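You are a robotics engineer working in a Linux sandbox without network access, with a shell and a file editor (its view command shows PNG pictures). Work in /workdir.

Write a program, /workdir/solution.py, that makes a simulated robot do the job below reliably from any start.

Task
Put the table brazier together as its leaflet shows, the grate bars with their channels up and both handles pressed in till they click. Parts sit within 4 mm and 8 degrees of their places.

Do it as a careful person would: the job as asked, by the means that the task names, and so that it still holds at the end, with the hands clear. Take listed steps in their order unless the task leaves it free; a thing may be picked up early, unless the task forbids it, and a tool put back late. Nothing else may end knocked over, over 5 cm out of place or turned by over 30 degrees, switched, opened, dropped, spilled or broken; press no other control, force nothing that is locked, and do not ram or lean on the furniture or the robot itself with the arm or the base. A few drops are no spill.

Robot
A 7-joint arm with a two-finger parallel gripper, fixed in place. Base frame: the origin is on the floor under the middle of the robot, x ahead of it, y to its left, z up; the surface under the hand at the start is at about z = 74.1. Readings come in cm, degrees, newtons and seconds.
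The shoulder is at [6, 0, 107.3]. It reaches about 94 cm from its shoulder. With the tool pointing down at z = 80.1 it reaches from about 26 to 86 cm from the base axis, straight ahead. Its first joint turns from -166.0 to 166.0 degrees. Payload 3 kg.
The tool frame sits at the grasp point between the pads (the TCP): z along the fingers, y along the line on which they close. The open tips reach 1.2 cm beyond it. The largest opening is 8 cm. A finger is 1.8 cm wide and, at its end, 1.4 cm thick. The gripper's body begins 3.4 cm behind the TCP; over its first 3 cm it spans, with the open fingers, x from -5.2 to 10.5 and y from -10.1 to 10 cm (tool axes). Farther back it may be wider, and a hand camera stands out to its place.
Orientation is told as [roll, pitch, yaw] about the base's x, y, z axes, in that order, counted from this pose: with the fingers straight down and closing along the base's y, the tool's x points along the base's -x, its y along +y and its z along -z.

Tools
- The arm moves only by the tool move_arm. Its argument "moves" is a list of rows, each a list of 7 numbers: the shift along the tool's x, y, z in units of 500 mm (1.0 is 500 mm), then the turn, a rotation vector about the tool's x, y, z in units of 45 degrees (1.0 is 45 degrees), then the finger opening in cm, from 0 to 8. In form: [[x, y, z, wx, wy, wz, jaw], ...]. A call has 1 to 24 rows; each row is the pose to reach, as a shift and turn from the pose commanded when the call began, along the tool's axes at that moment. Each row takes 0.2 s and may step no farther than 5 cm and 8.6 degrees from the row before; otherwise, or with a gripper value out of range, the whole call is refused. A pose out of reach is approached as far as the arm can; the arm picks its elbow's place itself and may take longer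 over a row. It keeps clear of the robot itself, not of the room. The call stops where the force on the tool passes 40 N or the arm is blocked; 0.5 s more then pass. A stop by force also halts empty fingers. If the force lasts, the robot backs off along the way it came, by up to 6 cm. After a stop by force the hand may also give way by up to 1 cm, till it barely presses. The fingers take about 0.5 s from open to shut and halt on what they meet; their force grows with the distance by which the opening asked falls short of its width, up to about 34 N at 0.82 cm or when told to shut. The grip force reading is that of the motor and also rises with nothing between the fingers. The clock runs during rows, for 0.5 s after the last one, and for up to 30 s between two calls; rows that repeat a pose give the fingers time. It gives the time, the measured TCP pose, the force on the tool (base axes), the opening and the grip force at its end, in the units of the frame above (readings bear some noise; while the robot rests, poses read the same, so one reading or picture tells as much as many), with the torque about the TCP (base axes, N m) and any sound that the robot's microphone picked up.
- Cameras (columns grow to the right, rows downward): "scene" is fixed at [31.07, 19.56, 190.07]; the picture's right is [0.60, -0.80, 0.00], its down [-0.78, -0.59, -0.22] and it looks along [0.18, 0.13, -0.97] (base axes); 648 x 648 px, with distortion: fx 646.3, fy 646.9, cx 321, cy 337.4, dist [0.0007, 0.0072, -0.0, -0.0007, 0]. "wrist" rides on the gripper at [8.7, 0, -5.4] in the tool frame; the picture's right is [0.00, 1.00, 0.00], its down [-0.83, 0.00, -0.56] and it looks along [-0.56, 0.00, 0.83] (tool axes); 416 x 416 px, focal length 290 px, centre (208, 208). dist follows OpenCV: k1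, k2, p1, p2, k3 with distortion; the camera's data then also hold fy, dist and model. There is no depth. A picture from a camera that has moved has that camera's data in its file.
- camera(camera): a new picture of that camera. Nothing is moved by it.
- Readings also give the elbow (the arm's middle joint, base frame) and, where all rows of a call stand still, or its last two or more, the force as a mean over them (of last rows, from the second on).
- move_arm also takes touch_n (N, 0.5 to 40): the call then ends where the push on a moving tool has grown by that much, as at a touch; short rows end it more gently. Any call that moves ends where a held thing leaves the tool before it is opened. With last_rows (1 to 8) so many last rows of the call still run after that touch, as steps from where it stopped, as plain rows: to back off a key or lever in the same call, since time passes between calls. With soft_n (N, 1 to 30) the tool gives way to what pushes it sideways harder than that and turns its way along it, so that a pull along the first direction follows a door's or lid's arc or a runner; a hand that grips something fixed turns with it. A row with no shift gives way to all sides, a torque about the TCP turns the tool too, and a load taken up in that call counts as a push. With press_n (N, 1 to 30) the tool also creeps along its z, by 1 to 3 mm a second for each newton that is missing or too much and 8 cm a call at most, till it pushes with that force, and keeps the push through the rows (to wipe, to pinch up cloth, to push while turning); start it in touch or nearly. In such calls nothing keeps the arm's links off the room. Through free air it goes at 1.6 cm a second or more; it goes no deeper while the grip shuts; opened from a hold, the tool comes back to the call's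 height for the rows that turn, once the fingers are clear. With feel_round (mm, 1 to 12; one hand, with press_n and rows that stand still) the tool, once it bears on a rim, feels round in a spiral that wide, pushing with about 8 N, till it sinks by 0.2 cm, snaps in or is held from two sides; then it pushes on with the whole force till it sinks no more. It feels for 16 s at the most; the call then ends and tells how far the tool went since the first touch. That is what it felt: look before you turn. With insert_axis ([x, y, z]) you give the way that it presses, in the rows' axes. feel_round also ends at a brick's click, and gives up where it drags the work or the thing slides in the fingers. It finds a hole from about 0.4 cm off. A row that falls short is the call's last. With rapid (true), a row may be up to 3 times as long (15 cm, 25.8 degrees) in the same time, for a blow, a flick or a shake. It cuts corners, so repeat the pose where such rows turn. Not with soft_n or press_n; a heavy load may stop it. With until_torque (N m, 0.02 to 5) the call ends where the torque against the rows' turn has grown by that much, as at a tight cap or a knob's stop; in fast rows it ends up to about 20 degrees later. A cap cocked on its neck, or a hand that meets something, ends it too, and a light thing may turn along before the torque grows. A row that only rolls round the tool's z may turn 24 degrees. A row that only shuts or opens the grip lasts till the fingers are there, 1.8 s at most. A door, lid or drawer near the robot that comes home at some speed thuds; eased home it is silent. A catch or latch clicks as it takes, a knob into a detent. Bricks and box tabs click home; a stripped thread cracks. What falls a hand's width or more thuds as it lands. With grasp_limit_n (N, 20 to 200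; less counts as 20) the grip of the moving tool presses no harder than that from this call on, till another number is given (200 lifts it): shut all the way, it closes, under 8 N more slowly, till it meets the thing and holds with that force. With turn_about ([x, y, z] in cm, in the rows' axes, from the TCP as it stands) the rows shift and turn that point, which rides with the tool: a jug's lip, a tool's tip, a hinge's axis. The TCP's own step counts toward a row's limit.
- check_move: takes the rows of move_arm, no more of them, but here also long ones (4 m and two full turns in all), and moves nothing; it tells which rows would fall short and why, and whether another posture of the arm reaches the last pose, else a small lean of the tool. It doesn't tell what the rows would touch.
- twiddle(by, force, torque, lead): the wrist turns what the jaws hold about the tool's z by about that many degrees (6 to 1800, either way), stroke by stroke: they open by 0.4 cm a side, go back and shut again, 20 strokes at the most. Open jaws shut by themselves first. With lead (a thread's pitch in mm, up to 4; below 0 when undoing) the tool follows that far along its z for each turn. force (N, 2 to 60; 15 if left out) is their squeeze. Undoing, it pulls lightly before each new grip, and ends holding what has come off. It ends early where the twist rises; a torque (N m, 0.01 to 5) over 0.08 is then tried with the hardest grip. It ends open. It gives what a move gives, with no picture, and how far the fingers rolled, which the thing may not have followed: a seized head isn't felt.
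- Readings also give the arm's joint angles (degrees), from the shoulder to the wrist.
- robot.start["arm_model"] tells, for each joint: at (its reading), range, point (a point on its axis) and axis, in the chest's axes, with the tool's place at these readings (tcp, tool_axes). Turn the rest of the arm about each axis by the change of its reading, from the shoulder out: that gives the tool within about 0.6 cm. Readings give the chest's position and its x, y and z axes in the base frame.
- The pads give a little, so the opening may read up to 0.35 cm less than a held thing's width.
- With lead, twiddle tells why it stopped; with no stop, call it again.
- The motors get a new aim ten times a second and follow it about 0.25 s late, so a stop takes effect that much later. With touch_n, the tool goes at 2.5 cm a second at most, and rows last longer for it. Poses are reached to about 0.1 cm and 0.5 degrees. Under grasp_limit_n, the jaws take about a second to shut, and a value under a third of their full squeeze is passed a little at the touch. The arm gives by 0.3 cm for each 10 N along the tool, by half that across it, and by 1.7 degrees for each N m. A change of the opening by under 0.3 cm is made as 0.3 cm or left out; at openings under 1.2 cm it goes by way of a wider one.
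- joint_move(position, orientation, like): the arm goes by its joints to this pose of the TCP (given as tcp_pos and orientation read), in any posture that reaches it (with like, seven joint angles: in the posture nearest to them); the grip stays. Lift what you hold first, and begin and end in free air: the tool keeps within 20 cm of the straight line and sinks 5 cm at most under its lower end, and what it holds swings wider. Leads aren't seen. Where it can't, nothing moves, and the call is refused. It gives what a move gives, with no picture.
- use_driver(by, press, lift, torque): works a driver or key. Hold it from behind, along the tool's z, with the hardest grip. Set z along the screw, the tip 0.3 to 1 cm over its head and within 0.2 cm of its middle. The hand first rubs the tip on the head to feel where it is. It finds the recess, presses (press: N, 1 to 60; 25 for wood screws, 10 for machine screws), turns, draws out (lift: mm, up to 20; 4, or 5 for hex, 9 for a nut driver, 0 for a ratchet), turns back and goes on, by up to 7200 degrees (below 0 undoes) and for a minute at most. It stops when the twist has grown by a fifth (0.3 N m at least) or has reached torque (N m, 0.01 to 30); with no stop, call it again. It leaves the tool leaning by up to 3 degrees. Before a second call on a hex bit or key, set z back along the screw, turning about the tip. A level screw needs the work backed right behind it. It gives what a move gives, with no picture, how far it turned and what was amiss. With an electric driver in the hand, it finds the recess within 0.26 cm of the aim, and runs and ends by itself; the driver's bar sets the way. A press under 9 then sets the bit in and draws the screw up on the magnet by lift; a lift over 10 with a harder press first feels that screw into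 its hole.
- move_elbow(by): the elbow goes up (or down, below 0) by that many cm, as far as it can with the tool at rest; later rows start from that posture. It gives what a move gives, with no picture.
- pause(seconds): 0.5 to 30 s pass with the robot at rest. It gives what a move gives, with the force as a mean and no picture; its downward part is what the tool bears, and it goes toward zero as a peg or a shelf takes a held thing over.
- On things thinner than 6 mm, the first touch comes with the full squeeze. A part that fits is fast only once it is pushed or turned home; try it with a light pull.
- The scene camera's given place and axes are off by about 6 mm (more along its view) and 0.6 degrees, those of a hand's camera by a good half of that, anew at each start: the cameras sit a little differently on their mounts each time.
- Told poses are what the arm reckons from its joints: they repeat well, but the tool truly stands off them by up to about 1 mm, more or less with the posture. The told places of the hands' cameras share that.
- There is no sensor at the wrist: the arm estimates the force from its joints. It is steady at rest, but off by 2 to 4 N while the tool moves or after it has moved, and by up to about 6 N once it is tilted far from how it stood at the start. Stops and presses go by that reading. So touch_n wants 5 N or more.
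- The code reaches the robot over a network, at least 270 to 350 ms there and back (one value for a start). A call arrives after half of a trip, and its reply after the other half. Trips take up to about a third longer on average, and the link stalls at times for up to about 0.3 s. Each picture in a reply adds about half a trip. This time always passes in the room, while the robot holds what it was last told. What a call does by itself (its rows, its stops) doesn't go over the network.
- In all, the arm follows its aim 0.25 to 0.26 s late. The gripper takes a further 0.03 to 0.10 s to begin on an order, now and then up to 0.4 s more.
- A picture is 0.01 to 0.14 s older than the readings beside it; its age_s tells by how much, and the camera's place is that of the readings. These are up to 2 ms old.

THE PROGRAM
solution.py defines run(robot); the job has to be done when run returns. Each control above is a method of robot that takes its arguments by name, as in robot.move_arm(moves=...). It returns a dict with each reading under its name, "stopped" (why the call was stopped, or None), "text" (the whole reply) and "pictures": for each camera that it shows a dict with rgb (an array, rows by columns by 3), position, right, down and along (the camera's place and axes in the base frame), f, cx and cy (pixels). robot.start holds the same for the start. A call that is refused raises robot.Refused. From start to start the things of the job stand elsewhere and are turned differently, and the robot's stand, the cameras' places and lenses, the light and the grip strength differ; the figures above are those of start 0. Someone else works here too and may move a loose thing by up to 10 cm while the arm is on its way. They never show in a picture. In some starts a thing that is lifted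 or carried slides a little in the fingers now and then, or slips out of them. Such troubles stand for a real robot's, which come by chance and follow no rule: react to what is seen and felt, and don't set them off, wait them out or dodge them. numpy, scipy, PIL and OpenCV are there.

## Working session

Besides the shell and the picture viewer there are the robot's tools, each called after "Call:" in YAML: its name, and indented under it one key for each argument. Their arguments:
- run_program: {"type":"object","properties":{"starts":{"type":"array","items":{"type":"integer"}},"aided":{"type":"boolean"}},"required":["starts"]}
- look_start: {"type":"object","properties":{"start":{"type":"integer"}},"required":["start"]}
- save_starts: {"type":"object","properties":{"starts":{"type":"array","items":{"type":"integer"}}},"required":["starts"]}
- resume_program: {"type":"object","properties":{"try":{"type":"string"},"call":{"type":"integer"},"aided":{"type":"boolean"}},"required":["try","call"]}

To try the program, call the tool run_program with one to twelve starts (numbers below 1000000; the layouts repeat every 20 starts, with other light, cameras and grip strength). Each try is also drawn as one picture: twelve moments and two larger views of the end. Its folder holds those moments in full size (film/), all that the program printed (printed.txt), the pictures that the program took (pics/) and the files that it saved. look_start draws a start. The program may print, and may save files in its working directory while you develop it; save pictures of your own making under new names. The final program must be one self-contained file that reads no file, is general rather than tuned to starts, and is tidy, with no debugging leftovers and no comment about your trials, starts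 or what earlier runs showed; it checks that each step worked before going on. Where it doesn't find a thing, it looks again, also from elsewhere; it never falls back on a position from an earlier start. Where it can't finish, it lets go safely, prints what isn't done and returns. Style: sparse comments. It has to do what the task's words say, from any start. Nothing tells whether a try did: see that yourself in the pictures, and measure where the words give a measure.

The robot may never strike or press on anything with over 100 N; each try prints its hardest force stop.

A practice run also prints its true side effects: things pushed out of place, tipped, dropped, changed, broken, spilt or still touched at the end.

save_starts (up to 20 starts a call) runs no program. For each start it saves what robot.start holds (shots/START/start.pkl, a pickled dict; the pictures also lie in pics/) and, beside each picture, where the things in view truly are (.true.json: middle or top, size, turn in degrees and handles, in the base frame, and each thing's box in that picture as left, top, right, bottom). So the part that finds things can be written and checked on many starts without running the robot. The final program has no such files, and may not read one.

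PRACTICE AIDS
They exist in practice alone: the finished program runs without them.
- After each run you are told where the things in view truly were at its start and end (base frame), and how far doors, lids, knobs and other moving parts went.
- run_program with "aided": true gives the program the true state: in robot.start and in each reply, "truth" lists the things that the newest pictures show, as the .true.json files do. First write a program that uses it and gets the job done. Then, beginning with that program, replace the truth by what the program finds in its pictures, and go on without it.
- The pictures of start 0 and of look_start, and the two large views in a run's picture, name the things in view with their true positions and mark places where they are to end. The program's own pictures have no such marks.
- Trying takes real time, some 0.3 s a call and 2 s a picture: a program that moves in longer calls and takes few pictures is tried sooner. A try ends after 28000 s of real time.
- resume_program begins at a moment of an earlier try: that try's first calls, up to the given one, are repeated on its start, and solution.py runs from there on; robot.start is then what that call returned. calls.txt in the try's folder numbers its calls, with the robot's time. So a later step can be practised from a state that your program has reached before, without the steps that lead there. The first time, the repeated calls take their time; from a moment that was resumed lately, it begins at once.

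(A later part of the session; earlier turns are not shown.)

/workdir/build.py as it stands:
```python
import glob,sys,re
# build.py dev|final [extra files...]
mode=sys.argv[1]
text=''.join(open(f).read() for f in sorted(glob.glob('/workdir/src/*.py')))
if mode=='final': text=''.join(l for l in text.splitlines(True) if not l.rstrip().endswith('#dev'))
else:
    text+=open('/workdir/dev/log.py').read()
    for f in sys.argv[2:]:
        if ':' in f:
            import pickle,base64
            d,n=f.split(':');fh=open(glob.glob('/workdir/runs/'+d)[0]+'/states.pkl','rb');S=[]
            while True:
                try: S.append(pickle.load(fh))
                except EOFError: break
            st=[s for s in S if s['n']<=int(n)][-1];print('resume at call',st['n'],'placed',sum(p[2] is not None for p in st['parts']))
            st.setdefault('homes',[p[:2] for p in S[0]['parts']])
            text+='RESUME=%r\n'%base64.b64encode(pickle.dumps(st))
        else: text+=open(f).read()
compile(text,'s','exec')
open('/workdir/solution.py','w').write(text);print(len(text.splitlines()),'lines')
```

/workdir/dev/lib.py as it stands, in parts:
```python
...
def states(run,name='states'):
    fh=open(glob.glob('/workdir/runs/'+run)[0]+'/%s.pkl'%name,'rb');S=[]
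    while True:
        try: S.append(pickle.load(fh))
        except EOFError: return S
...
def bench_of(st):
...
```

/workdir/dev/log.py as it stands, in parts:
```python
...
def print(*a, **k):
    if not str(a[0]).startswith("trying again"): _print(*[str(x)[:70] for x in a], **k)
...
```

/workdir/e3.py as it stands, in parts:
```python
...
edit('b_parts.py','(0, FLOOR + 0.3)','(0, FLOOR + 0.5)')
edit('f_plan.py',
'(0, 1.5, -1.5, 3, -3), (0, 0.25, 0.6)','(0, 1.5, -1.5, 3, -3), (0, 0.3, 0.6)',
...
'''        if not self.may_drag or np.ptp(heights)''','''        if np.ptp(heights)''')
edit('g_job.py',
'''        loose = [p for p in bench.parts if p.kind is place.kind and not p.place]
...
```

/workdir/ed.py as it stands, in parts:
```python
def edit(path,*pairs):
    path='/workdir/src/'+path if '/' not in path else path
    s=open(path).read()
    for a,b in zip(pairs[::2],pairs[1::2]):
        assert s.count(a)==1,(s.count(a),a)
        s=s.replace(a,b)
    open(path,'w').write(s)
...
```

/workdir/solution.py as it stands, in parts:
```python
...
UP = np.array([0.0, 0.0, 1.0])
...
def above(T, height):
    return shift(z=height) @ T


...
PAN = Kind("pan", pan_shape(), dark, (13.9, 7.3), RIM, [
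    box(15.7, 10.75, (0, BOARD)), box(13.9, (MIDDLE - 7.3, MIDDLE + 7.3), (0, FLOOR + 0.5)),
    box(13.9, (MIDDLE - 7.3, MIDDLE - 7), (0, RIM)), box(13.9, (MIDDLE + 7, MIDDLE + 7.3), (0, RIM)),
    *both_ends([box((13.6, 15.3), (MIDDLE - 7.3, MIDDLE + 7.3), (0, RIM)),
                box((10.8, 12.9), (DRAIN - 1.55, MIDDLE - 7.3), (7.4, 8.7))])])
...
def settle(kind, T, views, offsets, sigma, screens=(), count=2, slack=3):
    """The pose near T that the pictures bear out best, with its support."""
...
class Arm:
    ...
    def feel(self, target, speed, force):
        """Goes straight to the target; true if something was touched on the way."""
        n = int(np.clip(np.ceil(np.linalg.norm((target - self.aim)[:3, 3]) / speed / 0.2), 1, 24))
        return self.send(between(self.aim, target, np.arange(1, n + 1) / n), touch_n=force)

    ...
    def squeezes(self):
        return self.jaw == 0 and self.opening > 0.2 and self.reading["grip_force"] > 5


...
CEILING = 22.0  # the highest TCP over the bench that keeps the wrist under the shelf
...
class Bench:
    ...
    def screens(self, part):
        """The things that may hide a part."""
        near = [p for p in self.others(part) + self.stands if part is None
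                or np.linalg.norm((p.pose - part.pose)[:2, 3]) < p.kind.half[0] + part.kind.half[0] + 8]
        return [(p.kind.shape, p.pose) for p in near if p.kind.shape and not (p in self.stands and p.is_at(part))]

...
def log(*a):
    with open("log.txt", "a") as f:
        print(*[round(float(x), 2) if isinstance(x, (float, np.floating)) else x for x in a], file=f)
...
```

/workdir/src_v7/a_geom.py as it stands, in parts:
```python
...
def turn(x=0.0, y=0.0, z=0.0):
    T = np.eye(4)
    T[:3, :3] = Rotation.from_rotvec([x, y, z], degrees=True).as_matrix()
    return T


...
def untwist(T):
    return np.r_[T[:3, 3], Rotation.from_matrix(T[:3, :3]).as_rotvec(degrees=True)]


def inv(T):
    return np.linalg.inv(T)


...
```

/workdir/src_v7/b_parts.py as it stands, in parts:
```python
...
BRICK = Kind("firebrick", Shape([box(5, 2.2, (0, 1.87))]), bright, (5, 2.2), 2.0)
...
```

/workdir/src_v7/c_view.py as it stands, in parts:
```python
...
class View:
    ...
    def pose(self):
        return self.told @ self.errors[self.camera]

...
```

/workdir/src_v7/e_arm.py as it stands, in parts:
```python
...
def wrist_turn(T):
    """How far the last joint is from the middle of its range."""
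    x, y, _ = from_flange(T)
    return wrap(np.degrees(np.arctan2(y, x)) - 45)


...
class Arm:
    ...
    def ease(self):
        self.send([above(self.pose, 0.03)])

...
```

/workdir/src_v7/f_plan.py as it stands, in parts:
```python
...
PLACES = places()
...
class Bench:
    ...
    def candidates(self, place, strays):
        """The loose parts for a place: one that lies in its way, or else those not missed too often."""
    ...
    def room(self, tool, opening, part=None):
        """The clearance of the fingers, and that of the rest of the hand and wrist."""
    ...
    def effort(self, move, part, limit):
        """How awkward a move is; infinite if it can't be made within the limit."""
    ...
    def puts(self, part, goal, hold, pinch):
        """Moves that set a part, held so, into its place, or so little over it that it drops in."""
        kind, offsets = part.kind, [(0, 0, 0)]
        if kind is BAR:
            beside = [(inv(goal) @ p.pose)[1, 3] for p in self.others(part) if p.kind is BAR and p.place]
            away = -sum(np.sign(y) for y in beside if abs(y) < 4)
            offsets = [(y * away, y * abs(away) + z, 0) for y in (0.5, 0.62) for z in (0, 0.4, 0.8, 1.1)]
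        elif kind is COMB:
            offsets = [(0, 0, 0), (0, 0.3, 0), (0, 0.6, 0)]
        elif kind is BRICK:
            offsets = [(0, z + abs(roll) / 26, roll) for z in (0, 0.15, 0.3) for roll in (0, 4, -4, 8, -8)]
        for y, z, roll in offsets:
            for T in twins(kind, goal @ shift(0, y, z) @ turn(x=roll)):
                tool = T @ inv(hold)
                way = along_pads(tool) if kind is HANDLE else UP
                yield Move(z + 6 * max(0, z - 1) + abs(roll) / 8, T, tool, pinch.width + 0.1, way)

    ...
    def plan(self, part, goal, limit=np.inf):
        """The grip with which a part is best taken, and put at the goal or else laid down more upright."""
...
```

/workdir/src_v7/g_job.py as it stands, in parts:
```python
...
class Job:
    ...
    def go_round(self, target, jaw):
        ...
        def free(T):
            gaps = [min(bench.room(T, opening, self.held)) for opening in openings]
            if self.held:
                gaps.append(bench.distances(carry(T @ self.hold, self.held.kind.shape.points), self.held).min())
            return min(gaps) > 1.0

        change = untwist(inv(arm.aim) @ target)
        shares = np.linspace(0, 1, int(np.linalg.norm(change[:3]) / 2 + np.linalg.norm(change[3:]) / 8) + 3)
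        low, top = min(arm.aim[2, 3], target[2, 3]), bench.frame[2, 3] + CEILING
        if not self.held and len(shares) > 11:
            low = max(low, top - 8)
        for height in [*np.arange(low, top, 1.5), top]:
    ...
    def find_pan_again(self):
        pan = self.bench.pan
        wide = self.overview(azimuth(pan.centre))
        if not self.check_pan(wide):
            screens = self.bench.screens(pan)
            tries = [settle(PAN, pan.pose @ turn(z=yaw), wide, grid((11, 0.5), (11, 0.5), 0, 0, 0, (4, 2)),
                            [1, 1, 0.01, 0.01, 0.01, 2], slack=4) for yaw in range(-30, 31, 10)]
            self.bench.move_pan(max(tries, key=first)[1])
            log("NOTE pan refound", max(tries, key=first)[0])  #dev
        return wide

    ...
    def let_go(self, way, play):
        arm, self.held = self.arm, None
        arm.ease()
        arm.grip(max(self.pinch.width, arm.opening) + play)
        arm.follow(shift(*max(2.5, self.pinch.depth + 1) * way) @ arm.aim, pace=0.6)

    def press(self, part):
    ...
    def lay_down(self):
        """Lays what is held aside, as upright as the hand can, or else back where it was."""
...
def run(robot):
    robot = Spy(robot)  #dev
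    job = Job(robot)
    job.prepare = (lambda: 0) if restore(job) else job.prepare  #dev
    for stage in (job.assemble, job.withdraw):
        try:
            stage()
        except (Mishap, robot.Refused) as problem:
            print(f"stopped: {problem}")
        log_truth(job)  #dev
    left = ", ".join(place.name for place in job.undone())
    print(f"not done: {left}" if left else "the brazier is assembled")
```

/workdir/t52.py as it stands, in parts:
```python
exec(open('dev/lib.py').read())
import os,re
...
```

```bash
cd /workdir && for d in runs/048*; do awk '/===== /{n++} n<=3 && /^(put|plan)/' $d/log.txt | head -4 | sed 's/  */ /g; s/\[ /[/g' | cut -c1-60 | tr '\n' '|'; echo; done; cat > t54.py <<'E'
exec(open('dev/lib.py').read())
for r in ('048_start122','048_start121','048_start116'):
    b=bench_of(states(r)[0]);pl=PLACES[0];goal=b.pan.pose@pl.pose;part=b.candidates(pl,True)[0]
    c,g=b.plan(part,goal)
    for m in b.puts(part,goal,g.hold,g.pinch):
        if abs(wrist_turn(m.tool))<100 and np.isfinite(b.effort(m,part,99)):
            print(r,untwist(inv(goal)@m.pose@turn(z=180*((inv(goal)@m.pose)[0,0]<0)))[2:4],'%.1f'%b.effort(m,part,99),[round(b.room(m.tool,o,part)[0],2) for o in (4.5,4.7,5.05)])
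    break
E
python3 t54.py
```

```text
plan 3.38 [0. 0.] [0. 0.57 -0. ]|put [0. 0. 0.45 4. -0. -0. ] [0.15 1.94] 59.24 -52.76|plan 6.71 [0. 0.] [0. 0.57 -0. ]|put [0. -0. 0.45 -4. 0. -0. ] [0.19 2.05] 58.72 -40.22|
plan 2.98 [0. 0.] [0. 0.57 -0. ]|put [0. 0. 0.45 4. -0. -0. ] [0.22 2.06] 55.13 -53.53|plan 3.59 [0. 0.] [0. 0.57 -0. ]|put [0. 0. 0.45 -4. 0. -0. ] [0.18 2. ] 54.59 -40.47|
plan 3.72 [0. 0.] [0. 0.57 -0. ]|put [-0. 0. 0.45 4. 0. 0. ] [0.17 2. ] 61.23 -69.87|plan 3.73 [0. 0.] [0. 0.57 -0. ]|put [0. 0. 0.45 -4. -0. 0. ] [0.15 1.97] 56.1 -57.92|
plan 3.16 [0. 0.] [0. 0.57 -0. ]|put [0. 0. 0.45 4. -0. -0. ] [0.17 1.98] 58.5 -51.95|plan 3.0 [0. 0.] [0. 0.57 -0. ]|put [0. 0. 0.45 -4. 0. 0. ] [0.16 1.97] 58.28 -39.32|
plan 3.42 [0. 0.] [0. 0.61 -6. ]|put [-0. 0. 0.45 4. 0. 0. ] [0.23 1.93] 55.06 -47.93|plan 3.02 [0. 0.] [0. 0.57 -0. ]|put [0. -0. 0.45 -4. -0. 0. ] [0.19 2.04] 58.02 -35.36|
plan 3.7 [0. 0.] [0. 0.57 -0. ]|put [0. 0. 0.45 4. -0. 0. ] [0.17 1.98] 65.39 -66.57|plan 3.71 [0. 0.] [0. 0.57 -0. ]|put [-0. -0. 0.45 -4. -0. 0. ] [0.15 1.95] 61.1 -55.2|
plan 2.74 [0. 0.] [0. 0.57 -0. ]|put [0. 0. 0.3 4. -0. -0. ] [0.16 1.85] 58.45 -60.98|plan 2.73 [0. 0.] [0. 0.57 -0. ]|put [-0. -0. 0.45 -4. -0. 0. ] [0.15 1.96] 55.88 -48.18|
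plan 3.77 [0. 0.] [0. 0.92 -0. ]|put [0. 0. 0.3 4. -0. 0. ] [0.35 2.25] 52.01 -57.18|plan 3.09 [0. 0.] [0. 0.57 -0. ]|plan 12.18 [0. 0.] [0. 0.57 -0. ]|
048_start122 [ 0. -0.] 10.1 [np.float64(-0.24), np.float64(-0.34), np.float64(-0.47)]
048_start122 [0.15 4.  ] 3.9 [np.float64(0.01), np.float64(0.0), np.float64(-0.11)]
048_start122 [0.31 8.  ] 7.9 [np.float64(-0.09), np.float64(-0.11), np.float64(-0.13)]
048_start122 [ 0.15 -0.  ] 10.2 [np.float64(-0.24), np.float64(-0.32), np.float64(-0.35)]
048_start122 [0.3 4. ] 2.7 [np.float64(0.15), np.float64(0.06), np.float64(-0.09)]
048_start122 [0.46 8.  ] 4.7 [np.float64(0.06), np.float64(0.04), np.float64(0.02)]
048_start122 [ 0.3 -0. ] 8.3 [np.float64(-0.17), np.float64(-0.18), np.float64(-0.35)]
048_start122 [0.45 4.  ] 2.7 [np.float64(0.17), np.float64(0.08), np.float64(0.03)]
048_start122 [ 0.45 -4.  ] 14.5 [np.float64(-0.34), np.float64(-0.4), np.float64(-0.57)]
048_start122 [0.61 8.  ] 3.3 [np.float64(0.21), np.float64(0.19), np.float64(0.17)]
```

```bash
cd /workdir && python3 - <<'E'
from ed import *
edit('f_plan.py',
'''        kind, offsets = part.kind, [(0, 0, 0)]
''','''        kind, offsets = part.kind, [(0, 0, 0)]
        opening = pinch.width + (0.3 if kind is BRICK else 0.1)
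''',
'for roll in (0, 4, -4, 8, -8)]','for roll in (0, 4, -4, 6, -6, 8, -8)]',
'T, tool, pinch.width + 0.1, way)','T, tool, opening, way)')
edit('g_job.py','''        arm, self.held = self.arm, None
        arm.ease()
''','''        arm, self.held = self.arm, None
        if arm.opening > 3:  # from a full squeeze the jaws spring open too far
            arm.jaw = arm.opening - 0.37
        arm.ease()
''')
E
python3 t54.py | grep -v "\-[468]\.  \]"; python3 build.py dev 048_start122:35
```

```text
048_start122 [ 0. -0.] 13.1 [np.float64(-0.24), np.float64(-0.34), np.float64(-0.47)]
048_start122 [0.15 4.  ] 4.0 [np.float64(0.01), np.float64(0.0), np.float64(-0.11)]
048_start122 [0.23 6.  ] 6.0 [np.float64(-0.04), np.float64(-0.05), np.float64(-0.07)]
048_start122 [0.31 8.  ] 8.3 [np.float64(-0.09), np.float64(-0.11), np.float64(-0.13)]
048_start122 [ 0.15 -0.  ] 12.6 [np.float64(-0.24), np.float64(-0.32), np.float64(-0.35)]
048_start122 [0.3 4. ] 3.6 [np.float64(0.15), np.float64(0.06), np.float64(-0.09)]
048_start122 [0.38 6.  ] 3.7 [np.float64(0.11), np.float64(0.1), np.float64(0.08)]
048_start122 [0.46 8.  ] 4.8 [np.float64(0.06), np.float64(0.04), np.float64(0.02)]
048_start122 [ 0.3 -0. ] 8.7 [np.float64(-0.17), np.float64(-0.18), np.float64(-0.35)]
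048_start122 [0.45 4.  ] 3.6 [np.float64(0.17), np.float64(0.08), np.float64(0.03)]
048_start122 [0.53 6.  ] 2.4 [np.float64(0.26), np.float64(0.25), np.float64(0.15)]
048_start122 [0.61 8.  ] 3.5 [np.float64(0.21), np.float64(0.19), np.float64(0.17)]
resume at call 33 placed 0
2301 lines
```

```bash
cd /workdir && python3 build.py dev && python3 -c "import solution"
```

```text
2300 lines
```

Call:
run_program:
  starts: [123,124,125,126,127,128,129,130]
  aided: true

```text
start 123: the program ran to its end; ended at 1226 s after 562 calls; force stops 0; side effects: none; picture: runs/053_start123/film.png
truly, at the start (base frame, cm): brazier pan middle [71.9, 10.4, 78.1], turned -85.0 degrees; grate bar middle [49.8, 39.0, 76.0], turned 8.0 degrees; grate bar middle [53.2, 39.4, 76.0], turned 8.0 degrees; grate bar middle [56.5, 39.9, 76.0], turned 8.0 degrees; grate bar middle [59.9, 40.4, 76.0], turned 8.0 degrees; grate bar middle [63.3, 40.8, 76.0], turned 8.0 degrees; grate bar middle [66.6, 41.3, 76.0], turned 8.0 degrees; grate bar middle [70.0, 41.8, 76.0], turned 8.0 degrees; grate bar middle [73.4, 42.2, 76.0], turned 8.0 degrees; grate bar middle [76.7, 42.7, 76.0], turned 8.0 degrees; grate comb middle [52.1, 8.7, 75.8], turned -86.0 degrees; grate comb middle [55.9, 8.9, 75.8], turned -86.0 degrees; grease gutter middle [47.7, 8.4, 74.9], turned -86.0 degrees; small firebrick middle [56.9, -30.6, 75.0], turned -166.0 degrees; small firebrick middle [63.9, -23.9, 75.0], turned 4.0 degrees; small firebrick middle [77.2, -29.0, 75.0], turned -161.0 degrees
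truly, at the end (base frame, cm): brazier pan middle [72.0, 10.4, 78.1], turned -85.0 degrees; grate bar middle [74.3, -1.3, 84.4], turned -85.0 degrees; grate bar middle [73.9, 1.6, 84.4], turned -85.0 degrees; grate bar middle [73.7, 4.6, 84.4], turned -85.0 degrees; grate bar middle [73.4, 7.6, 84.4], turned -85.0 degrees; grate bar middle [73.2, 10.6, 84.4], turned -85.0 degrees; grate bar middle [73.0, 13.6, 84.4], turned -85.0 degrees; grate bar middle [72.8, 16.6, 84.4], turned -85.0 degrees; grate bar middle [72.5, 19.6, 84.4], turned -85.0 degrees; grate bar middle [72.2, 22.6, 84.4], turned -85.0 degrees; grate comb middle [80.1, 11.2, 83.0], turned -85.0 degrees; grate comb middle [68.3, 10.2, 83.0], turned -85.0 degrees; grease gutter middle [64.1, 9.7, 81.8], turned -85.0 degrees; small firebrick middle [73.5, 19.9, 80.0], turned -85.0 degrees; small firebrick middle [75.0, 1.3, 80.0], turned -85.0 degrees; small firebrick middle [73.9, 13.8, 80.0], turned 95.0 degrees
the brazier is assembled

start 124: the program ran to its end; ended at 949 s after 479 calls; force stops 0; side effects: none; picture: runs/053_start124/film.png
truly, at the start (base frame, cm): brazier pan middle [64.4, 16.3, 79.9], turned -82.0 degrees; grate bar middle [42.1, 49.7, 77.8], turned 3.0 degrees; grate bar middle [45.5, 49.9, 77.8], turned 3.0 degrees; grate bar middle [48.9, 50.1, 77.8], turned 3.0 degrees; grate bar middle [52.3, 50.2, 77.8], turned 3.0 degrees; grate bar middle [55.7, 50.4, 77.8], turned 3.0 degrees; grate bar middle [59.1, 50.6, 77.8], turned 3.0 degrees; grate bar middle [62.5, 50.8, 77.8], turned 3.0 degrees; grate bar middle [65.9, 51.0, 77.8], turned 3.0 degrees; grate bar middle [69.3, 51.2, 77.8], turned 3.0 degrees; grate comb middle [41.9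, 18.7, 77.6], turned -80.0 degrees; grate comb middle [45.6, 19.4, 77.6], turned -80.0 degrees; grease gutter middle [37.6, 17.9, 76.8], turned -80.0 degrees; small firebrick middle [45.2, -20.6, 76.9], turned 9.0 degrees; small firebrick middle [52.8, -23.5, 76.9], turned 26.0 degrees; small firebrick middle [60.2, -18.2, 76.9], turned 9.0 degrees
truly, at the end (base frame, cm): brazier pan middle [64.5, 16.3, 79.9], turned -82.0 degrees; grate bar middle [67.4, 4.7, 86.2], turned -82.0 degrees; grate bar middle [66.9, 7.6, 86.2], turned -82.0 degrees; grate bar middle [66.5, 10.6, 86.2], turned -82.0 degrees; grate bar middle [66.1, 13.6, 86.2], turned -82.0 degrees; grate bar middle [65.7, 16.5, 86.2], turned -82.0 degrees; grate bar middle [65.2, 19.5, 86.2], turned -82.0 degrees; grate bar middle [64.8, 22.5, 86.2], turned -82.0 degrees; grate bar middle [64.5, 25.5, 86.2], turned -82.0 degrees; grate bar middle [64.1, 28.5, 86.2], turned -82.0 degrees; grate comb middle [72.5, 17.5, 84.8], turned -82.0 degrees; grate comb middle [60.8, 15.9, 84.8], turned -82.0 degrees; grease gutter middle [56.7, 15.2, 83.7], turned -82.0 degrees; small firebrick middle [67.9, 7.3, 81.9], turned -82.0 degrees; small firebrick middle [65.5, 25.9, 81.9], turned 98.0 degrees; small firebrick middle [66.2, 19.7, 81.9], turned -82.0 degrees
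the brazier is assembled

start 125: the program ran to its end; ended at 1125 s after 536 calls; force stops 0; side effects: none; picture: runs/053_start125/film.png
truly, at the start (base frame, cm): brazier pan middle [66.2, 4.1, 78.2], turned -90.0 degrees; grate bar middle [50.8, 34.7, 76.1], turned 12.0 degrees; grate bar middle [54.1, 35.4, 76.1], turned 12.0 degrees; grate bar middle [57.5, 36.1, 76.1], turned 12.0 degrees; grate bar middle [60.8, 36.8, 76.1], turned 12.0 degrees; grate bar middle [64.1, 37.5, 76.1], turned 12.0 degrees; grate bar middle [67.4, 38.2, 76.1], turned 12.0 degrees; grate bar middle [70.8, 38.9, 76.1], turned 12.0 degrees; grate bar middle [74.1, 39.6, 76.1], turned 12.0 degrees; grate bar middle [77.4, 40.3, 76.1], turned 12.0 degrees; grate comb middle [47.0, 4.3, 75.8], turned -88.0 degrees; grate comb middle [50.8, 4.4, 75.8], turned -88.0 degrees; grease gutter middle [42.6, 4.2, 75.0], turned -88.0 degrees; small firebrick middle [48.7, -30.3, 75.1], turned 2.0 degrees; small firebrick middle [56.3, -30.0, 75.1], turned 2.0 degrees; small firebrick middle [63.9, -29.7, 75.1], turned 2.0 degrees
truly, at the end (base frame, cm): brazier pan middle [66.3, 4.2, 78.2], turned -90.0 degrees; grate bar middle [67.6, -7.7, 84.5], turned -90.0 degrees; grate bar middle [67.5, -4.7, 84.5], turned -90.0 degrees; grate bar middle [67.5, -1.7, 84.5], turned -90.0 degrees; grate bar middle [67.5, 1.3, 84.5], turned -90.0 degrees; grate bar middle [67.5, 4.3, 84.5], turned -90.0 degrees; grate bar middle [67.5, 7.3, 84.5], turned -90.0 degrees; grate bar middle [67.5, 10.3, 84.5], turned -90.0 degrees; grate bar middle [67.4, 13.2, 84.5], turned -90.0 degrees; grate bar middle [67.3, 16.3, 84.5], turned -90.0 degrees; grate comb middle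 [74.4, 4.3, 83.0], turned -90.0 degrees; grate comb middle [62.6, 4.3, 83.0], turned -90.0 degrees; grease gutter middle [58.3, 4.2, 81.9], turned -90.0 degrees; small firebrick middle [68.6, 13.6, 80.1], turned -90.0 degrees; small firebrick middle [68.5, -5.2, 80.1], turned -90.0 degrees; small firebrick middle [68.5, 7.4, 80.1], turned -90.0 degrees
the brazier is assembled

start 126: the program ran to its end; ended at 1172 s after 554 calls; force stops 0; side effects: none; picture: runs/053_start126/film.png
truly, at the start (base frame, cm): brazier pan middle [72.0, 19.0, 79.2], turned -94.0 degrees; grate bar middle [53.2, 48.8, 77.1], turned 2.0 degrees; grate bar middle [56.6, 48.9, 77.1], turned 2.0 degrees; grate bar middle [60.0, 49.0, 77.1], turned 2.0 degrees; grate bar middle [63.4, 49.1, 77.1], turned 2.0 degrees; grate bar middle [66.8, 49.2, 77.1], turned 2.0 degrees; grate bar middle [70.2, 49.3, 77.1], turned 2.0 degrees; grate bar middle [73.6, 49.4, 77.1], turned 2.0 degrees; grate bar middle [77.0, 49.5, 77.1], turned 2.0 degrees; grate bar middle [80.4, 49.6, 77.1], turned 2.0 degrees; grate comb middle [52.1, 19.8, 76.9], turned -93.0 degrees; grate comb middle [55.9, 19.6, 76.9], turned -93.0 degrees; grease gutter middle [47.7, 20.1, 76.1], turned -93.0 degrees; small firebrick middle [56.4, -18.7, 76.2], turned -170.0 degrees; small firebrick middle [64.9, -15.4, 76.2], turned -1.0 degrees; small firebrick middle [72.5, -15.6, 76.2], turned -1.0 degrees
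truly, at the end (base frame, cm): brazier pan middle [72.0, 19.1, 79.2], turned -94.0 degrees; grate bar middle [72.5, 7.1, 85.5], turned -94.0 degrees; grate bar middle [72.6, 10.1, 85.5], turned -94.0 degrees; grate bar middle [72.8, 13.1, 85.5], turned -94.0 degrees; grate bar middle [73.1, 16.1, 85.5], turned -94.0 degrees; grate bar middle [73.2, 19.1, 85.5], turned -94.0 degrees; grate bar middle [73.5, 22.0, 85.5], turned -94.0 degrees; grate bar middle [73.6, 25.0, 85.5], turned -94.0 degrees; grate bar middle [73.9, 28.0, 85.5], turned -94.0 degrees; grate bar middle [74.2, 31.0, 85.5], turned -94.0 degrees; grate comb middle [80.2, 18.6, 84.1], turned -94.0 degrees; grate comb middle [68.4, 19.4, 84.1], turned -94.0 degrees; grease gutter middle [64.2, 19.7, 83.0], turned -94.0 degrees; small firebrick middle [75.0, 28.3, 81.2], turned 86.0 degrees; small firebrick middle [73.6, 9.6, 81.2], turned -94.0 degrees; small firebrick middle [74.0, 15.8, 81.2], turned -94.0 degrees
the brazier is assembled

start 127: the program ran to its end; ended at 1119 s after 524 calls; force stops 0; side effects: none; picture: runs/053_start127/film.png
truly, at the start (base frame, cm): brazier pan middle [58.5, 14.6, 79.0], turned -84.0 degrees; grate bar middle [39.9, 47.5, 76.9], turned 6.0 degrees; grate bar middle [43.3, 47.9, 76.9], turned 6.0 degrees; grate bar middle [46.6, 48.2, 76.9], turned 6.0 degrees; grate bar middle [50.0, 48.6, 76.9], turned 6.0 degrees; grate bar middle [53.4, 49.0, 76.9], turned 6.0 degrees; grate bar middle [56.8, 49.3, 76.9], turned 6.0 degrees; grate bar middle [60.2, 49.7, 76.9], turned 6.0 degrees; grate bar middle [63.5, 50.0, 76.9], turned 6.0 degrees; grate bar middle [66.9, 50.4, 76.9], turned 6.0 degrees; grate comb middle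 [40.6, 14.1, 76.7], turned -84.0 degrees; grate comb middle [44.4, 14.5, 76.7], turned -84.0 degrees; grease gutter middle [36.2, 13.7, 75.9], turned -84.0 degrees; small firebrick middle [41.1, -23.2, 76.0], turned 144.0 degrees; small firebrick middle [50.7, -18.0, 76.0], turned -176.0 degrees; small firebrick middle [58.2, -24.5, 76.0], turned 6.0 degrees
truly, at the end (base frame, cm): brazier pan middle [58.5, 14.6, 79.0], turned -83.0 degrees; grate bar middle [61.3, 3.0, 85.3], turned -83.0 degrees; grate bar middle [60.8, 5.9, 85.3], turned -84.0 degrees; grate bar middle [60.5, 8.9, 85.3], turned -84.0 degrees; grate bar middle [60.1, 11.9, 85.3], turned -84.0 degrees; grate bar middle [59.7, 14.9, 85.3], turned -83.0 degrees; grate bar middle [59.4, 17.9, 85.3], turned -84.0 degrees; grate bar middle [59.1, 20.8, 85.3], turned -84.0 degrees; grate bar middle [58.8, 23.8, 85.3], turned -84.0 degrees; grate bar middle [58.5, 26.8, 85.3], turned -83.0 degrees; grate comb middle [66.6, 15.7, 83.9], turned -83.0 degrees; grate comb middle [54.9, 14.3, 83.9], turned -84.0 degrees; grease gutter middle [50.6, 13.7, 82.8], turned -83.0 degrees; small firebrick middle [59.7, 24.2, 81.0], turned 97.0 degrees; small firebrick middle [61.9, 5.6, 81.0], turned 97.0 degrees; small firebrick middle [60.4, 18.0, 81.0], turned -83.0 degrees
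the brazier is assembled

start 128: the program ran to its end; ended at 1027 s after 502 calls; force stops 0; side effects: none; picture: runs/053_start128/film.png
truly, at the start (base frame, cm): brazier pan middle [65.9, 24.3, 78.8], turned -85.0 degrees; grate bar middle [44.9, 56.2, 76.7], turned -5.0 degrees; grate bar middle [48.3, 55.9, 76.7], turned -5.0 degrees; grate bar middle [51.7, 55.6, 76.7], turned -5.0 degrees; grate bar middle [55.1, 55.4, 76.7], turned -5.0 degrees; grate bar middle [58.5, 55.1, 76.7], turned -5.0 degrees; grate bar middle [61.8, 54.8, 76.7], turned -5.0 degrees; grate bar middle [65.2, 54.5, 76.7], turned -5.0 degrees; grate bar middle [68.6, 54.3, 76.7], turned -5.0 degrees; grate bar middle [72.0, 54.0, 76.7], turned -5.0 degrees; grate comb middle [45.9, 20.2, 76.4], turned -84.0 degrees; grate comb middle [49.7, 20.6, 76.4], turned -84.0 degrees; grease gutter middle [40.9, 22.7, 75.6], turned 99.0 degrees; small firebrick middle [48.8, -16.8, 75.7], turned 133.0 degrees; small firebrick middle [60.3, -16.6, 75.7], turned 8.0 degrees; small firebrick middle [67.4, -11.1, 75.7], turned 1.0 degrees
truly, at the end (base frame, cm): brazier pan middle [65.9, 24.3, 78.8], turned -85.0 degrees; grate bar middle [68.3, 12.6, 85.1], turned -85.0 degrees; grate bar middle [68.0, 15.5, 85.1], turned -85.0 degrees; grate bar middle [67.8, 18.5, 85.1], turned -85.0 degrees; grate bar middle [67.4, 21.5, 85.1], turned -85.0 degrees; grate bar middle [67.2, 24.5, 85.1], turned -85.0 degrees; grate bar middle [66.9, 27.5, 85.1], turned -85.0 degrees; grate bar middle [66.6, 30.5, 85.1], turned -85.0 degrees; grate bar middle [66.3, 33.5, 85.1], turned -85.0 degrees; grate bar middle [65.9, 36.4, 85.1], turned -84.0 degrees; grate comb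 middle [74.0, 25.2, 83.6], turned -85.0 degrees; grate comb middle [62.3, 24.1, 83.6], turned -85.0 degrees; grease gutter middle [58.0, 23.6, 82.5], turned 95.0 degrees; small firebrick middle [67.3, 33.8, 80.7], turned 95.0 degrees; small firebrick middle [69.1, 15.2, 80.7], turned -85.0 degrees; small firebrick middle [67.9, 27.7, 80.7], turned -85.0 degrees
the brazier is assembled

start 129: the program ran to its end; ended at 925 s after 467 calls; force stops 0; side effects: none; picture: runs/053_start129/film.png
truly, at the start (base frame, cm): brazier pan middle [66.1, -5.7, 78.5], turned -97.0 degrees; grate bar middle [56.3, 29.9, 76.4], turned -14.0 degrees; grate bar middle [59.6, 29.1, 76.4], turned -14.0 degrees; grate bar middle [62.9, 28.3, 76.4], turned -14.0 degrees; grate bar middle [66.2, 27.5, 76.4], turned -14.0 degrees; grate bar middle [69.6, 26.7, 76.4], turned -14.0 degrees; grate bar middle [72.9, 25.9, 76.4], turned -14.0 degrees; grate bar middle [76.2, 25.1, 76.4], turned -14.0 degrees; grate bar middle [79.5, 24.3, 76.4], turned -14.0 degrees; grate bar middle [82.8, 23.5, 76.4], turned -14.0 degrees; grate comb middle [49.0, -3.7, 76.1], turned -97.0 degrees; grate comb middle [52.8, -4.2, 76.1], turned -97.0 degrees; grease gutter middle [41.7, -2.5, 74.8], turned 84.0 degrees; small firebrick middle [42.6, -36.5, 75.4], turned -61.0 degrees; small firebrick middle [52.3, -36.8, 75.4], turned -7.0 degrees; small firebrick middle [59.8, -37.7, 75.4], turned -7.0 degrees
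truly, at the end (base frame, cm): brazier pan middle [66.2, -5.7, 78.5], turned -97.0 degrees; grate bar middle [66.1, -17.7, 84.8], turned -97.0 degrees; grate bar middle [66.4, -14.7, 84.8], turned -97.0 degrees; grate bar middle [66.8, -11.7, 84.8], turned -97.0 degrees; grate bar middle [67.1, -8.7, 84.8], turned -97.0 degrees; grate bar middle [67.4, -5.7, 84.8], turned -97.0 degrees; grate bar middle [67.7, -2.8, 84.8], turned -97.0 degrees; grate bar middle [68.1, 0.2, 84.8], turned -97.0 degrees; grate bar middle [68.5, 3.2, 84.8], turned -97.0 degrees; grate bar middle [68.7, 6.2, 84.8], turned -97.0 degrees; grate comb middle [74.3, -6.5, 83.3], turned -97.0 degrees; grate comb middle [62.6, -5.2, 83.3], turned -97.0 degrees; grease gutter middle [58.3, -4.8, 82.2], turned 83.0 degrees; small firebrick middle [69.5, 3.4, 80.4], turned -97.0 degrees; small firebrick middle [67.3, -15.2, 80.4], turned -97.0 degrees; small firebrick middle [68.8, -2.8, 80.4], turned -97.0 degrees
the brazier is assembled

start 130: the program ran to its end; ended at 969 s after 469 calls; force stops 0; side effects: none; picture: runs/053_start130/film.png
truly, at the start (base frame, cm): brazier pan middle [64.0, 0.3, 79.1], turned -96.0 degrees; grate bar middle [52.6, 34.6, 77.0], turned -15.0 degrees; grate bar middle [55.9, 33.8, 77.0], turned -15.0 degrees; grate bar middle [59.2, 32.9, 77.0], turned -15.0 degrees; grate bar middle [62.5, 32.1, 77.0], turned -15.0 degrees; grate bar middle [65.8, 31.2, 77.0], turned -15.0 degrees; grate bar middle [69.1, 30.4, 77.0], turned -15.0 degrees; grate bar middle [72.4, 29.5, 77.0], turned -15.0 degrees; grate bar middle [75.7, 28.7, 77.0], turned -15.0 degrees; grate bar middle [78.9, 27.8, 77.0], turned -15.0 degrees;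 grate comb middle [46.4, 2.9, 76.7], turned -97.0 degrees; grate comb middle [50.2, 2.4, 76.7], turned -97.0 degrees; grease gutter middle [42.0, 3.4, 75.9], turned -97.0 degrees; small firebrick middle [40.3, -34.5, 76.0], turned -20.0 degrees; small firebrick middle [49.3, -34.3, 76.0], turned -13.0 degrees; small firebrick middle [58.1, -34.3, 76.0], turned -2.0 degrees
truly, at the end (base frame, cm): brazier pan middle [64.1, 0.3, 79.1], turned -96.0 degrees; grate bar middle [64.2, -11.7, 85.4], turned -96.0 degrees; grate bar middle [64.4, -8.7, 85.4], turned -96.0 degrees; grate bar middle [64.7, -5.7, 85.4], turned -96.0 degrees; grate bar middle [65.0, -2.7, 85.4], turned -96.0 degrees; grate bar middle [65.2, 0.2, 85.4], turned -96.0 degrees; grate bar middle [65.5, 3.2, 85.4], turned -96.0 degrees; grate bar middle [65.8, 6.2, 85.4], turned -96.0 degrees; grate bar middle [66.2, 9.2, 85.4], turned -96.0 degrees; grate bar middle [66.4, 12.2, 85.4], turned -96.0 degrees; grate comb middle [72.2, -0.4, 83.9], turned -96.0 degrees; grate comb middle [60.4, 0.7, 83.9], turned -96.0 degrees; grease gutter middle [56.1, 1.1, 82.8], turned -96.0 degrees; small firebrick middle [67.2, 9.4, 81.0], turned -96.0 degrees; small firebrick middle [65.3, -9.2, 81.0], turned -96.0 degrees; small firebrick middle [66.5, 3.2, 81.0], turned -96.0 degrees
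the brazier is assembled
```

```bash
cd /workdir && python3 sm.py '053*' x 900; rm -rf src_v7; cp -r src src_v7
```

```text
053_start123 (end handle 2 #562) | [brick 2] #65 slide 0.0,-0.4,-0; [brick 4] #96 drag firebrick [-4.58 -7.75 0. ] inf; #100 survey; #122 tray [0.05 0.02]; #122 drag firebrick [-3.06 -5.16 0. ] inf; #127 survey; #149 tray [0.03 0.02]; #152 the firebrick can't be taken as planned; #152 push firebrick [ 0.75 -2.91 0. ] inf 12.0; [gutter] #226 high 0.32; [comb 1] #239 pull comb [-4.35 -0.28 -0. ] 0.0; #243 survey; [bar 5] #395 the part slipped out of the fingers; #412 found 1.33 [-31. -6. 3.] 0; [bar 7] #459 slide -0.1,-0.0,4
053_start124 (end handle 2 #479) | [gutter] #146 the part slipped out of the fingers; #146 unwind; #160 found 1.68 [ -5. -26. 2.] 0; [comb 2] #197 pull comb [-2.22 -0.39 -0. ] 0.0; #201 survey
053_start125 (end handle 2 #536) | [brick 4] #109 high 0.37; #111 slide -0.0,-0.3,-0; [pot] #130 the part slipped out of the fingers; #141 found 1.84 [ 18. -19. 2.] 19; #146 slide 0.1,-0.2,6; #146 the grease pot can't be set down as it is held; #148 lay [ 34. -18. 1.] 1 lean 26; #165 found 1.7 [ 34. -18. 3.] 0; #170 the part slipped out of the fingers; #181 found 1.72 [ 34. -18. 3.] 0; [comb 1] #225 pull comb [-4.94 -0.17 -0. ] 0.0; #229 survey; #239 unwind; [bar 2] #331 slide -0.1,-0.2,3; [bar 5] #391 slide -0.1,-0.3,4; [bar 8] #450 slide 0.1,-0.3,-1; [bar 9] #471 slide 0.1,-0.6,0
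053_start126 (end handle 2 #554) | [gutter] #149 the part slipped out of the fingers; #160 found 1.72 [ 2. -24. 2.] 0; #167 slide -0.1,-0.3,3; [comb 1] #177 pull comb [-4.31 0.22 -0. ] 0.0; #181 survey; [bar 2] #274 slide -0.1,-0.4,4; [bar 3] #294 slide -0.1,-0.2,3; [bar 7] #374 slide 0.1,-0.5,-0; [bar 8] #386 pull grate bar [-4.2 -0.12 -0. ] 24.0; #394 survey; [bar 9] #438 pull grate bar [-4.2 -0.09 -0. ] 0.0; #445 survey; #455 unwind
053_start127 (end handle 2 #524) | [brick 2] #64 slide 0.0,-0.5,-0; [brick 4] #104 the part slipped out of the fingers; #115 found 1.29 [29. 9. 2.] 10; [comb 1] #177 pull comb [-6.39 -0.64 -0. ] 0.0; #181 survey; [bar 5] #338 the part slipped out of the fingers; #354 found 1.21 [-35. -1. 3.] 0; [handle 1] #460 the part slipped out of the fingers; #477 found 1.64 [22. -9. 5.] 5
053_start128 (end handle 2 #502) | [gutter] #154 high 0.48; [comb 2] #187 pull comb [-3.9 -0.4 -0. ] 0.0; #191 survey; #201 unwind; [bar 9] #399 pull grate bar [-4.19 0.33 0. ] 0.0; #407 survey; #439 slide 0.1,-0.6,-0
053_start129 (end handle 2 #467) | [comb 1] #160 pull comb [-6.93 0.82 -0. ] 0.0; #164 survey
053_start130 (end handle 2 #469) | [brick 1] #43 slide 0.0,-0.7,-1; [comb 1] #162 pull comb [-6.38 0.82 -0. ] 0.0; #166 survey; #176 unwind
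```

```bash
cd /workdir && grep -l "CRASH" runs/0[3-5]*/log.txt; grep -h "stopped:" runs/0[3-5]*/printed.txt | sort | uniq -c; cat src/a_geom.py
```

```text
runs/044_start101/log.txt
"""Assembles the table brazier: bricks, grease pot, gutter, combs, grate bars, handles.

Every part is found by fitting the edges of a solid model to the pictures.
Lengths are in cm, angles in degrees, poses are 4x4 matrices in the base frame.
"""
import collections
import contextlib
import copy
import itertools

import cv2
import numpy as np
from scipy.ndimage import grey_erosion, grey_opening
from scipy.spatial import ConvexHull
from scipy.spatial.transform import Rotation

UP = np.array([0.0, 0.0, 1.0])


# ---------------------------------------------------------------- poses

def shift(x=0.0, y=0.0, z=0.0):
    T = np.eye(4)
    T[:3, 3] = x, y, z
    return T


def turn(x=0.0, y=0.0, z=0.0):
    T = np.eye(4)
    T[:3, :3] = Rotation.from_rotvec([x, y, z], degrees=True).as_matrix()
    return T


def twist(d):
    return shift(*d[:3]) @ turn(*d[3:])


def untwist(T):
    return np.r_[T[:3, 3], Rotation.from_matrix(T[:3, :3]).as_rotvec(degrees=True)]


def inv(T):
    return np.linalg.inv(T)


def carry(T, points):
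    return np.asarray(points, float) @ T[:3, :3].T + T[:3, 3]


def unit(v):
    return v / np.maximum(np.linalg.norm(v, axis=-1, keepdims=True), 1e-12)


def first(row):
    return row[0]


def wrap(angle, period=360.0):
    return (angle + period / 2) % period - period / 2


def yaw_of(T):
    return np.degrees(np.arctan2(T[1, 0], T[0, 0]))


def tilt_of(T):
    return np.degrees(np.arccos(np.clip(T[2, 2], -1, 1)))


def level(position, yaw):
    return shift(*position) @ turn(z=yaw)


def above(T, height):
    return shift(z=height) @ T


# ---------------------------------------------------------------- solid models

def span(a):
    return (-a, a) if np.isscalar(a) else a


def box(x, y, z):
    return np.array(list(itertools.product(span(x), span(y), span(z))), float)


def prism(outline, axis, extent):
    return np.array([np.insert(np.array(p, float), axis, e) for e in span(extent) for p in outline])


def rod(radius, axis, extent, at=(0, 0), sides=24):
    a = np.arange(sides) * 2 * np.pi / sides
    return prism(np.c_[np.cos(a), np.sin(a)] * radius + at, axis, extent)


def hoop(radius, z, at=(0, 0), sides=24):
    a = np.arange(sides + 1) * 2 * np.pi / sides
    radius = radius / np.cos(np.pi / sides)
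    return np.c_[at[0] + radius * np.cos(a), at[1] + radius * np.sin(a), np.full(sides + 1, z)]


def skin(outline, axis, extent, step):
    """Points all over the sides of a prism."""
    loop = np.array(outline + outline[:1], float)
    rim = np.vstack([np.linspace(a, b, int(np.linalg.norm(b - a) / step) + 1, endpoint=False)
                     for a, b in zip(loop, loop[1:])])
    layers = np.linspace(-extent, extent, int(2 * extent / step) + 2)
    return np.vstack([np.insert(rim, axis, e, axis=1) for e in layers])


def both_ends(solids):
    return [s * [side, 1, 1] for s in solids for side in (1, -1)]


class Shape:
    """A union of convex solids, with points along its edges. Lines lie on faces that look up."""

    def __init__(self, solids, lines=(), blind=(), step=0.4):
        self.solids = list(solids) + list(blind)
        hulls = [ConvexHull(s) for s in self.solids]
        self.planes = [np.unique(h.equations.round(6), axis=0) for h in hulls]
        self.bounds = np.array([[s.min(0), s.max(0)] for s in self.solids])
        self.corners = np.vstack(list(solids) + list(lines))
        edges, base = [], 0
        for solid, hull in zip(solids, hulls):
            normal = hull.equations[:, :3]
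            for f, others in enumerate(hull.neighbors):
                for k, g in enumerate(others):
                    if f < g and normal[f] @ normal[g] < 0.9999:
                        i, j = np.delete(hull.simplices[f], k) + base
                        edges.append((i, j, normal[f], normal[g], False))
            base += len(solid)
        for line in lines:
            edges += [(base + i, base + i + 1, UP, UP, True) for i in range(len(line) - 1)]
            base += len(line)
        rows = []
        for i, j, a, b, drawn in edges:
            length = np.linalg.norm(self.corners[j] - self.corners[i])
            n = max(int(length > 0.1), round(length / step))
            rows += [(i, j, (k + 0.5) / n, drawn, *a, *b) for k in range(n)]
        self._keep(np.array(rows))
        self._keep(self.rows[self._creased() | (self.rows[:, 3] > 0)])

    def _keep(self, rows):
        self.rows = rows
        a, b = self.corners[rows[:, 0].astype(int)], self.corners[rows[:, 1].astype(int)]
        self.points = a + (b - a) * rows[:, 2:3]
        self.tangents = unit(b - a)
        self.left, self.right = rows[:, 4:7], rows[:, 7:10]
        self.round = ((self.left * self.right).sum(1) > 0.95) & (rows[:, 3] == 0)

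    def _creased(self):
        a = (np.arange(36)[:, None, None] + 0.37) * np.pi / 18
        ring = np.cos(a) * self.left + np.sin(a) * np.cross(self.tangents, self.left)
        filled = (self.gap((self.points + 0.01 * ring).reshape(-1, 3)) < 0).reshape(36, -1).sum(0)
        return np.where(self.round, filled < 20, (abs(filled - 18) > 1) & (filled < 34))

    def gap(self, points):
        """About how far the points are outside the shape; below zero inside."""
        return np.min([(points @ p[:, :3].T + p[:, 3]).max(1) for p in self.planes], axis=0)

    def hides(self, points, eye, grown=-0.01):
        hidden = np.zeros(len(points), bool)
        rays = eye - points
        rays[abs(rays) < 1e-9] = 1e-9
        for planes, (low, high) in zip(self.planes, self.bounds):
            a, b = (low - grown - points) / rays, (high + grown - points) / rays
            enter, leave = np.minimum(a, b).max(1), np.maximum(a, b).min(1)
            near = np.flatnonzero(~hidden & (np.maximum(enter, 0) < np.minimum(leave, 1)))
            if len(near):
                rate = rays[near] @ planes[:, :3].T + 1e-12
                t = (grown - planes[:, 3] - points[near] @ planes[:, :3].T) / rate
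                enter, leave = np.where(rate < 0, t, 0).max(1), np.where(rate > 0, t, 1).min(1)
                hidden[near] = np.maximum(enter, 0) < np.minimum(leave, 1)
        return hidden

    def facing(self, eye):
        """The edge points seen from the eye, with the outward direction of those on the outline."""
        rays = unit(eye - self.points)
        a, b = (rays * self.left).sum(1), (rays * self.right).sum(1)
        index = np.flatnonzero((a * b < 0) | (~self.round & (np.minimum(a, b) > 0)))
        index = index[~self.hides(self.points[index], eye)]
        out = unit(np.cross(self.tangents, rays))[index]
        out *= np.sign((out * (self.left + self.right)[index]).sum(1))[:, None]
        beside = self.points[index] + 0.08 * out
        out[self.hides(beside - 30 * rays[index], beside + 30 * rays[index], 0.0)] = 0
        return index, out
```

```bash
cd /workdir && python3 - <<'E'
from ed import *
edit('g_job.py',
'''        if self.held:
            self.lay_down()
        if self.bench:
''','''        if self.held:
            with contextlib.suppress(Mishap):
                self.lay_down()
        if self.held and self.arm.squeezes():
            self.arm.feel(above(self.arm.aim, -CEILING), 2.5, 6)
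            self.let_go(UP, 0.6)
        self.held = None
        if self.bench:
''',
'''        except (Mishap, robot.Refused) as problem:
            print(f"stopped: {problem}")
''','''        except Exception as problem:
            print(f"stopped: {problem!r}")
            log("NOTE CRASH", repr(problem))  #dev
''')
E
python3 build.py final && awk 'length>120' solution.py; grep -n -i "log(\|#dev\|truth\|pickle\|open(\|trial\|debug\|TODO\|start [0-9]\|earlier" solution.py; python3 - <<'E'
import ast,collections,re
src=open('/workdir/solution.py').read();tree=ast.parse(src)
uses=collections.Counter()
for n in ast.walk(tree):
    if isinstance(n,ast.Name) and isinstance(n.ctx,ast.Load): uses[n.id]+=1
    if isinstance(n,ast.Attribute) and isinstance(n.ctx,ast.Load): uses[n.attr]+=1
for n in ast.walk(tree):
    if isinstance(n,(ast.FunctionDef,ast.ClassDef)) and not uses[n.name] and not n.name.startswith('__'): print('unused def',n.name)
    if isinstance(n,ast.Name) and isinstance(n.ctx,ast.Store) and not uses[n.id] and n.id!='_': print('unused name',n.id,n.lineno)
    if isinstance(n,ast.Attribute) and isinstance(n.ctx,ast.Store) and not uses[n.attr]: print('unused attr',n.attr,n.lineno)
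    if isinstance(n,(ast.Import,ast.ImportFrom)):
        for a in n.names:
            if not uses[a.asname or a.name]: print('unused import',a.name)
    if isinstance(n,ast.FunctionDef):
        loads={m.id for m in ast.walk(n) if isinstance(m,ast.Name) and isinstance(m.ctx,ast.Load)}
        for m in ast.walk(n):
            if isinstance(m,ast.Name) and isinstance(m.ctx,ast.Store) and m.id not in loads and m.id!='_': print('unused local',n.name,m.id)
        for a in n.args.args:
            if a.arg not in loads and a.arg!='self': print('unused arg',n.name,a.arg)
import builtins,symtable
top={s.get_name() for s in symtable.symtable(src,'s','exec').get_symbols() if s.is_assigned() or s.is_imported() or s.is_namespace()}
def walk(t):
    for s in t.get_symbols():
        if s.is_global() and s.is_referenced() and s.get_name() not in top and not hasattr(builtins,s.get_name()): print('undefined',t.get_name(),s.get_name())
    for c in t.get_children(): walk(c)
walk(symtable.symtable(src,'s','exec'))
E
grep -n "#" solution.py | grep -v "# -" 
```

```text
2193 lines
249:    return np.log(r + g + 40) / 0.25
253:    return -np.log(2 * r + g + 40) / 0.5
729:    found = [cv2.createLineSegmentDetector().detect(np.uint8(127 * np.log(view.rgb[..., c] / 40 + 1)))[0]
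1247:        """Keeps the empty ones of the earlier stands, unless their tray has moved."""
unused arg bright b
unused arg dark b
unused arg blue g
unused arg grey g
unused def run
unused local find_pan_again screens
192:# The pan's frame: on the bench under the middle of its board, x to the right, y to the back.
193:# A part's frame: the middle of its foot, x along its length.
273:        self.repeats = repeats  # shifts along its length after which it looks much the same
307:# What parts stand in on their trays, in the part's frame, and how high over the bench if not on the tray.
944:        # Joint friction leaves small misses; making up for more than half of one overshoots.
1020:CEILING = 22.0  # the highest TCP over the bench that keeps the wrist under the shelf
1101:# How far from upright a part may be let go and still right itself.
1105:# Where a tray is drawn, seen from its farthest stand (nearer, outward, up): the rack by a rail, others by their top.
1109:# Spots on the pan where a flat comb overhangs, so that a finger gets under it.
1199:        self.set_back = 0.0  # how far the pan has been pushed back for the moment
1552:# Camera stations in the pan's frame: target, heading, slant and distance.
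1694:        # The bars come before the bricks, since the gaps in their rack have much the same outline.
2061:        if arm.opening > 3:  # from a full squeeze the jaws spring open too far
```

```bash
cd /workdir && python3 - <<'E'
from ed import *
edit('g_job.py','''            screens = self.bench.screens(pan)
            tries = [settle(PAN''','''            tries = [settle(PAN''')
E
python3 build.py final && python3 -c "import solution" && md5sum solution.py && cp solution.py final_a.py && rm -rf src_v8 && cp -r src src_v8; ls runs | grep -c "start2[0-9][0-9]"
```

```text
2192 lines
8fc20e27d799d7417c3c73e803fce968  solution.py
0
```

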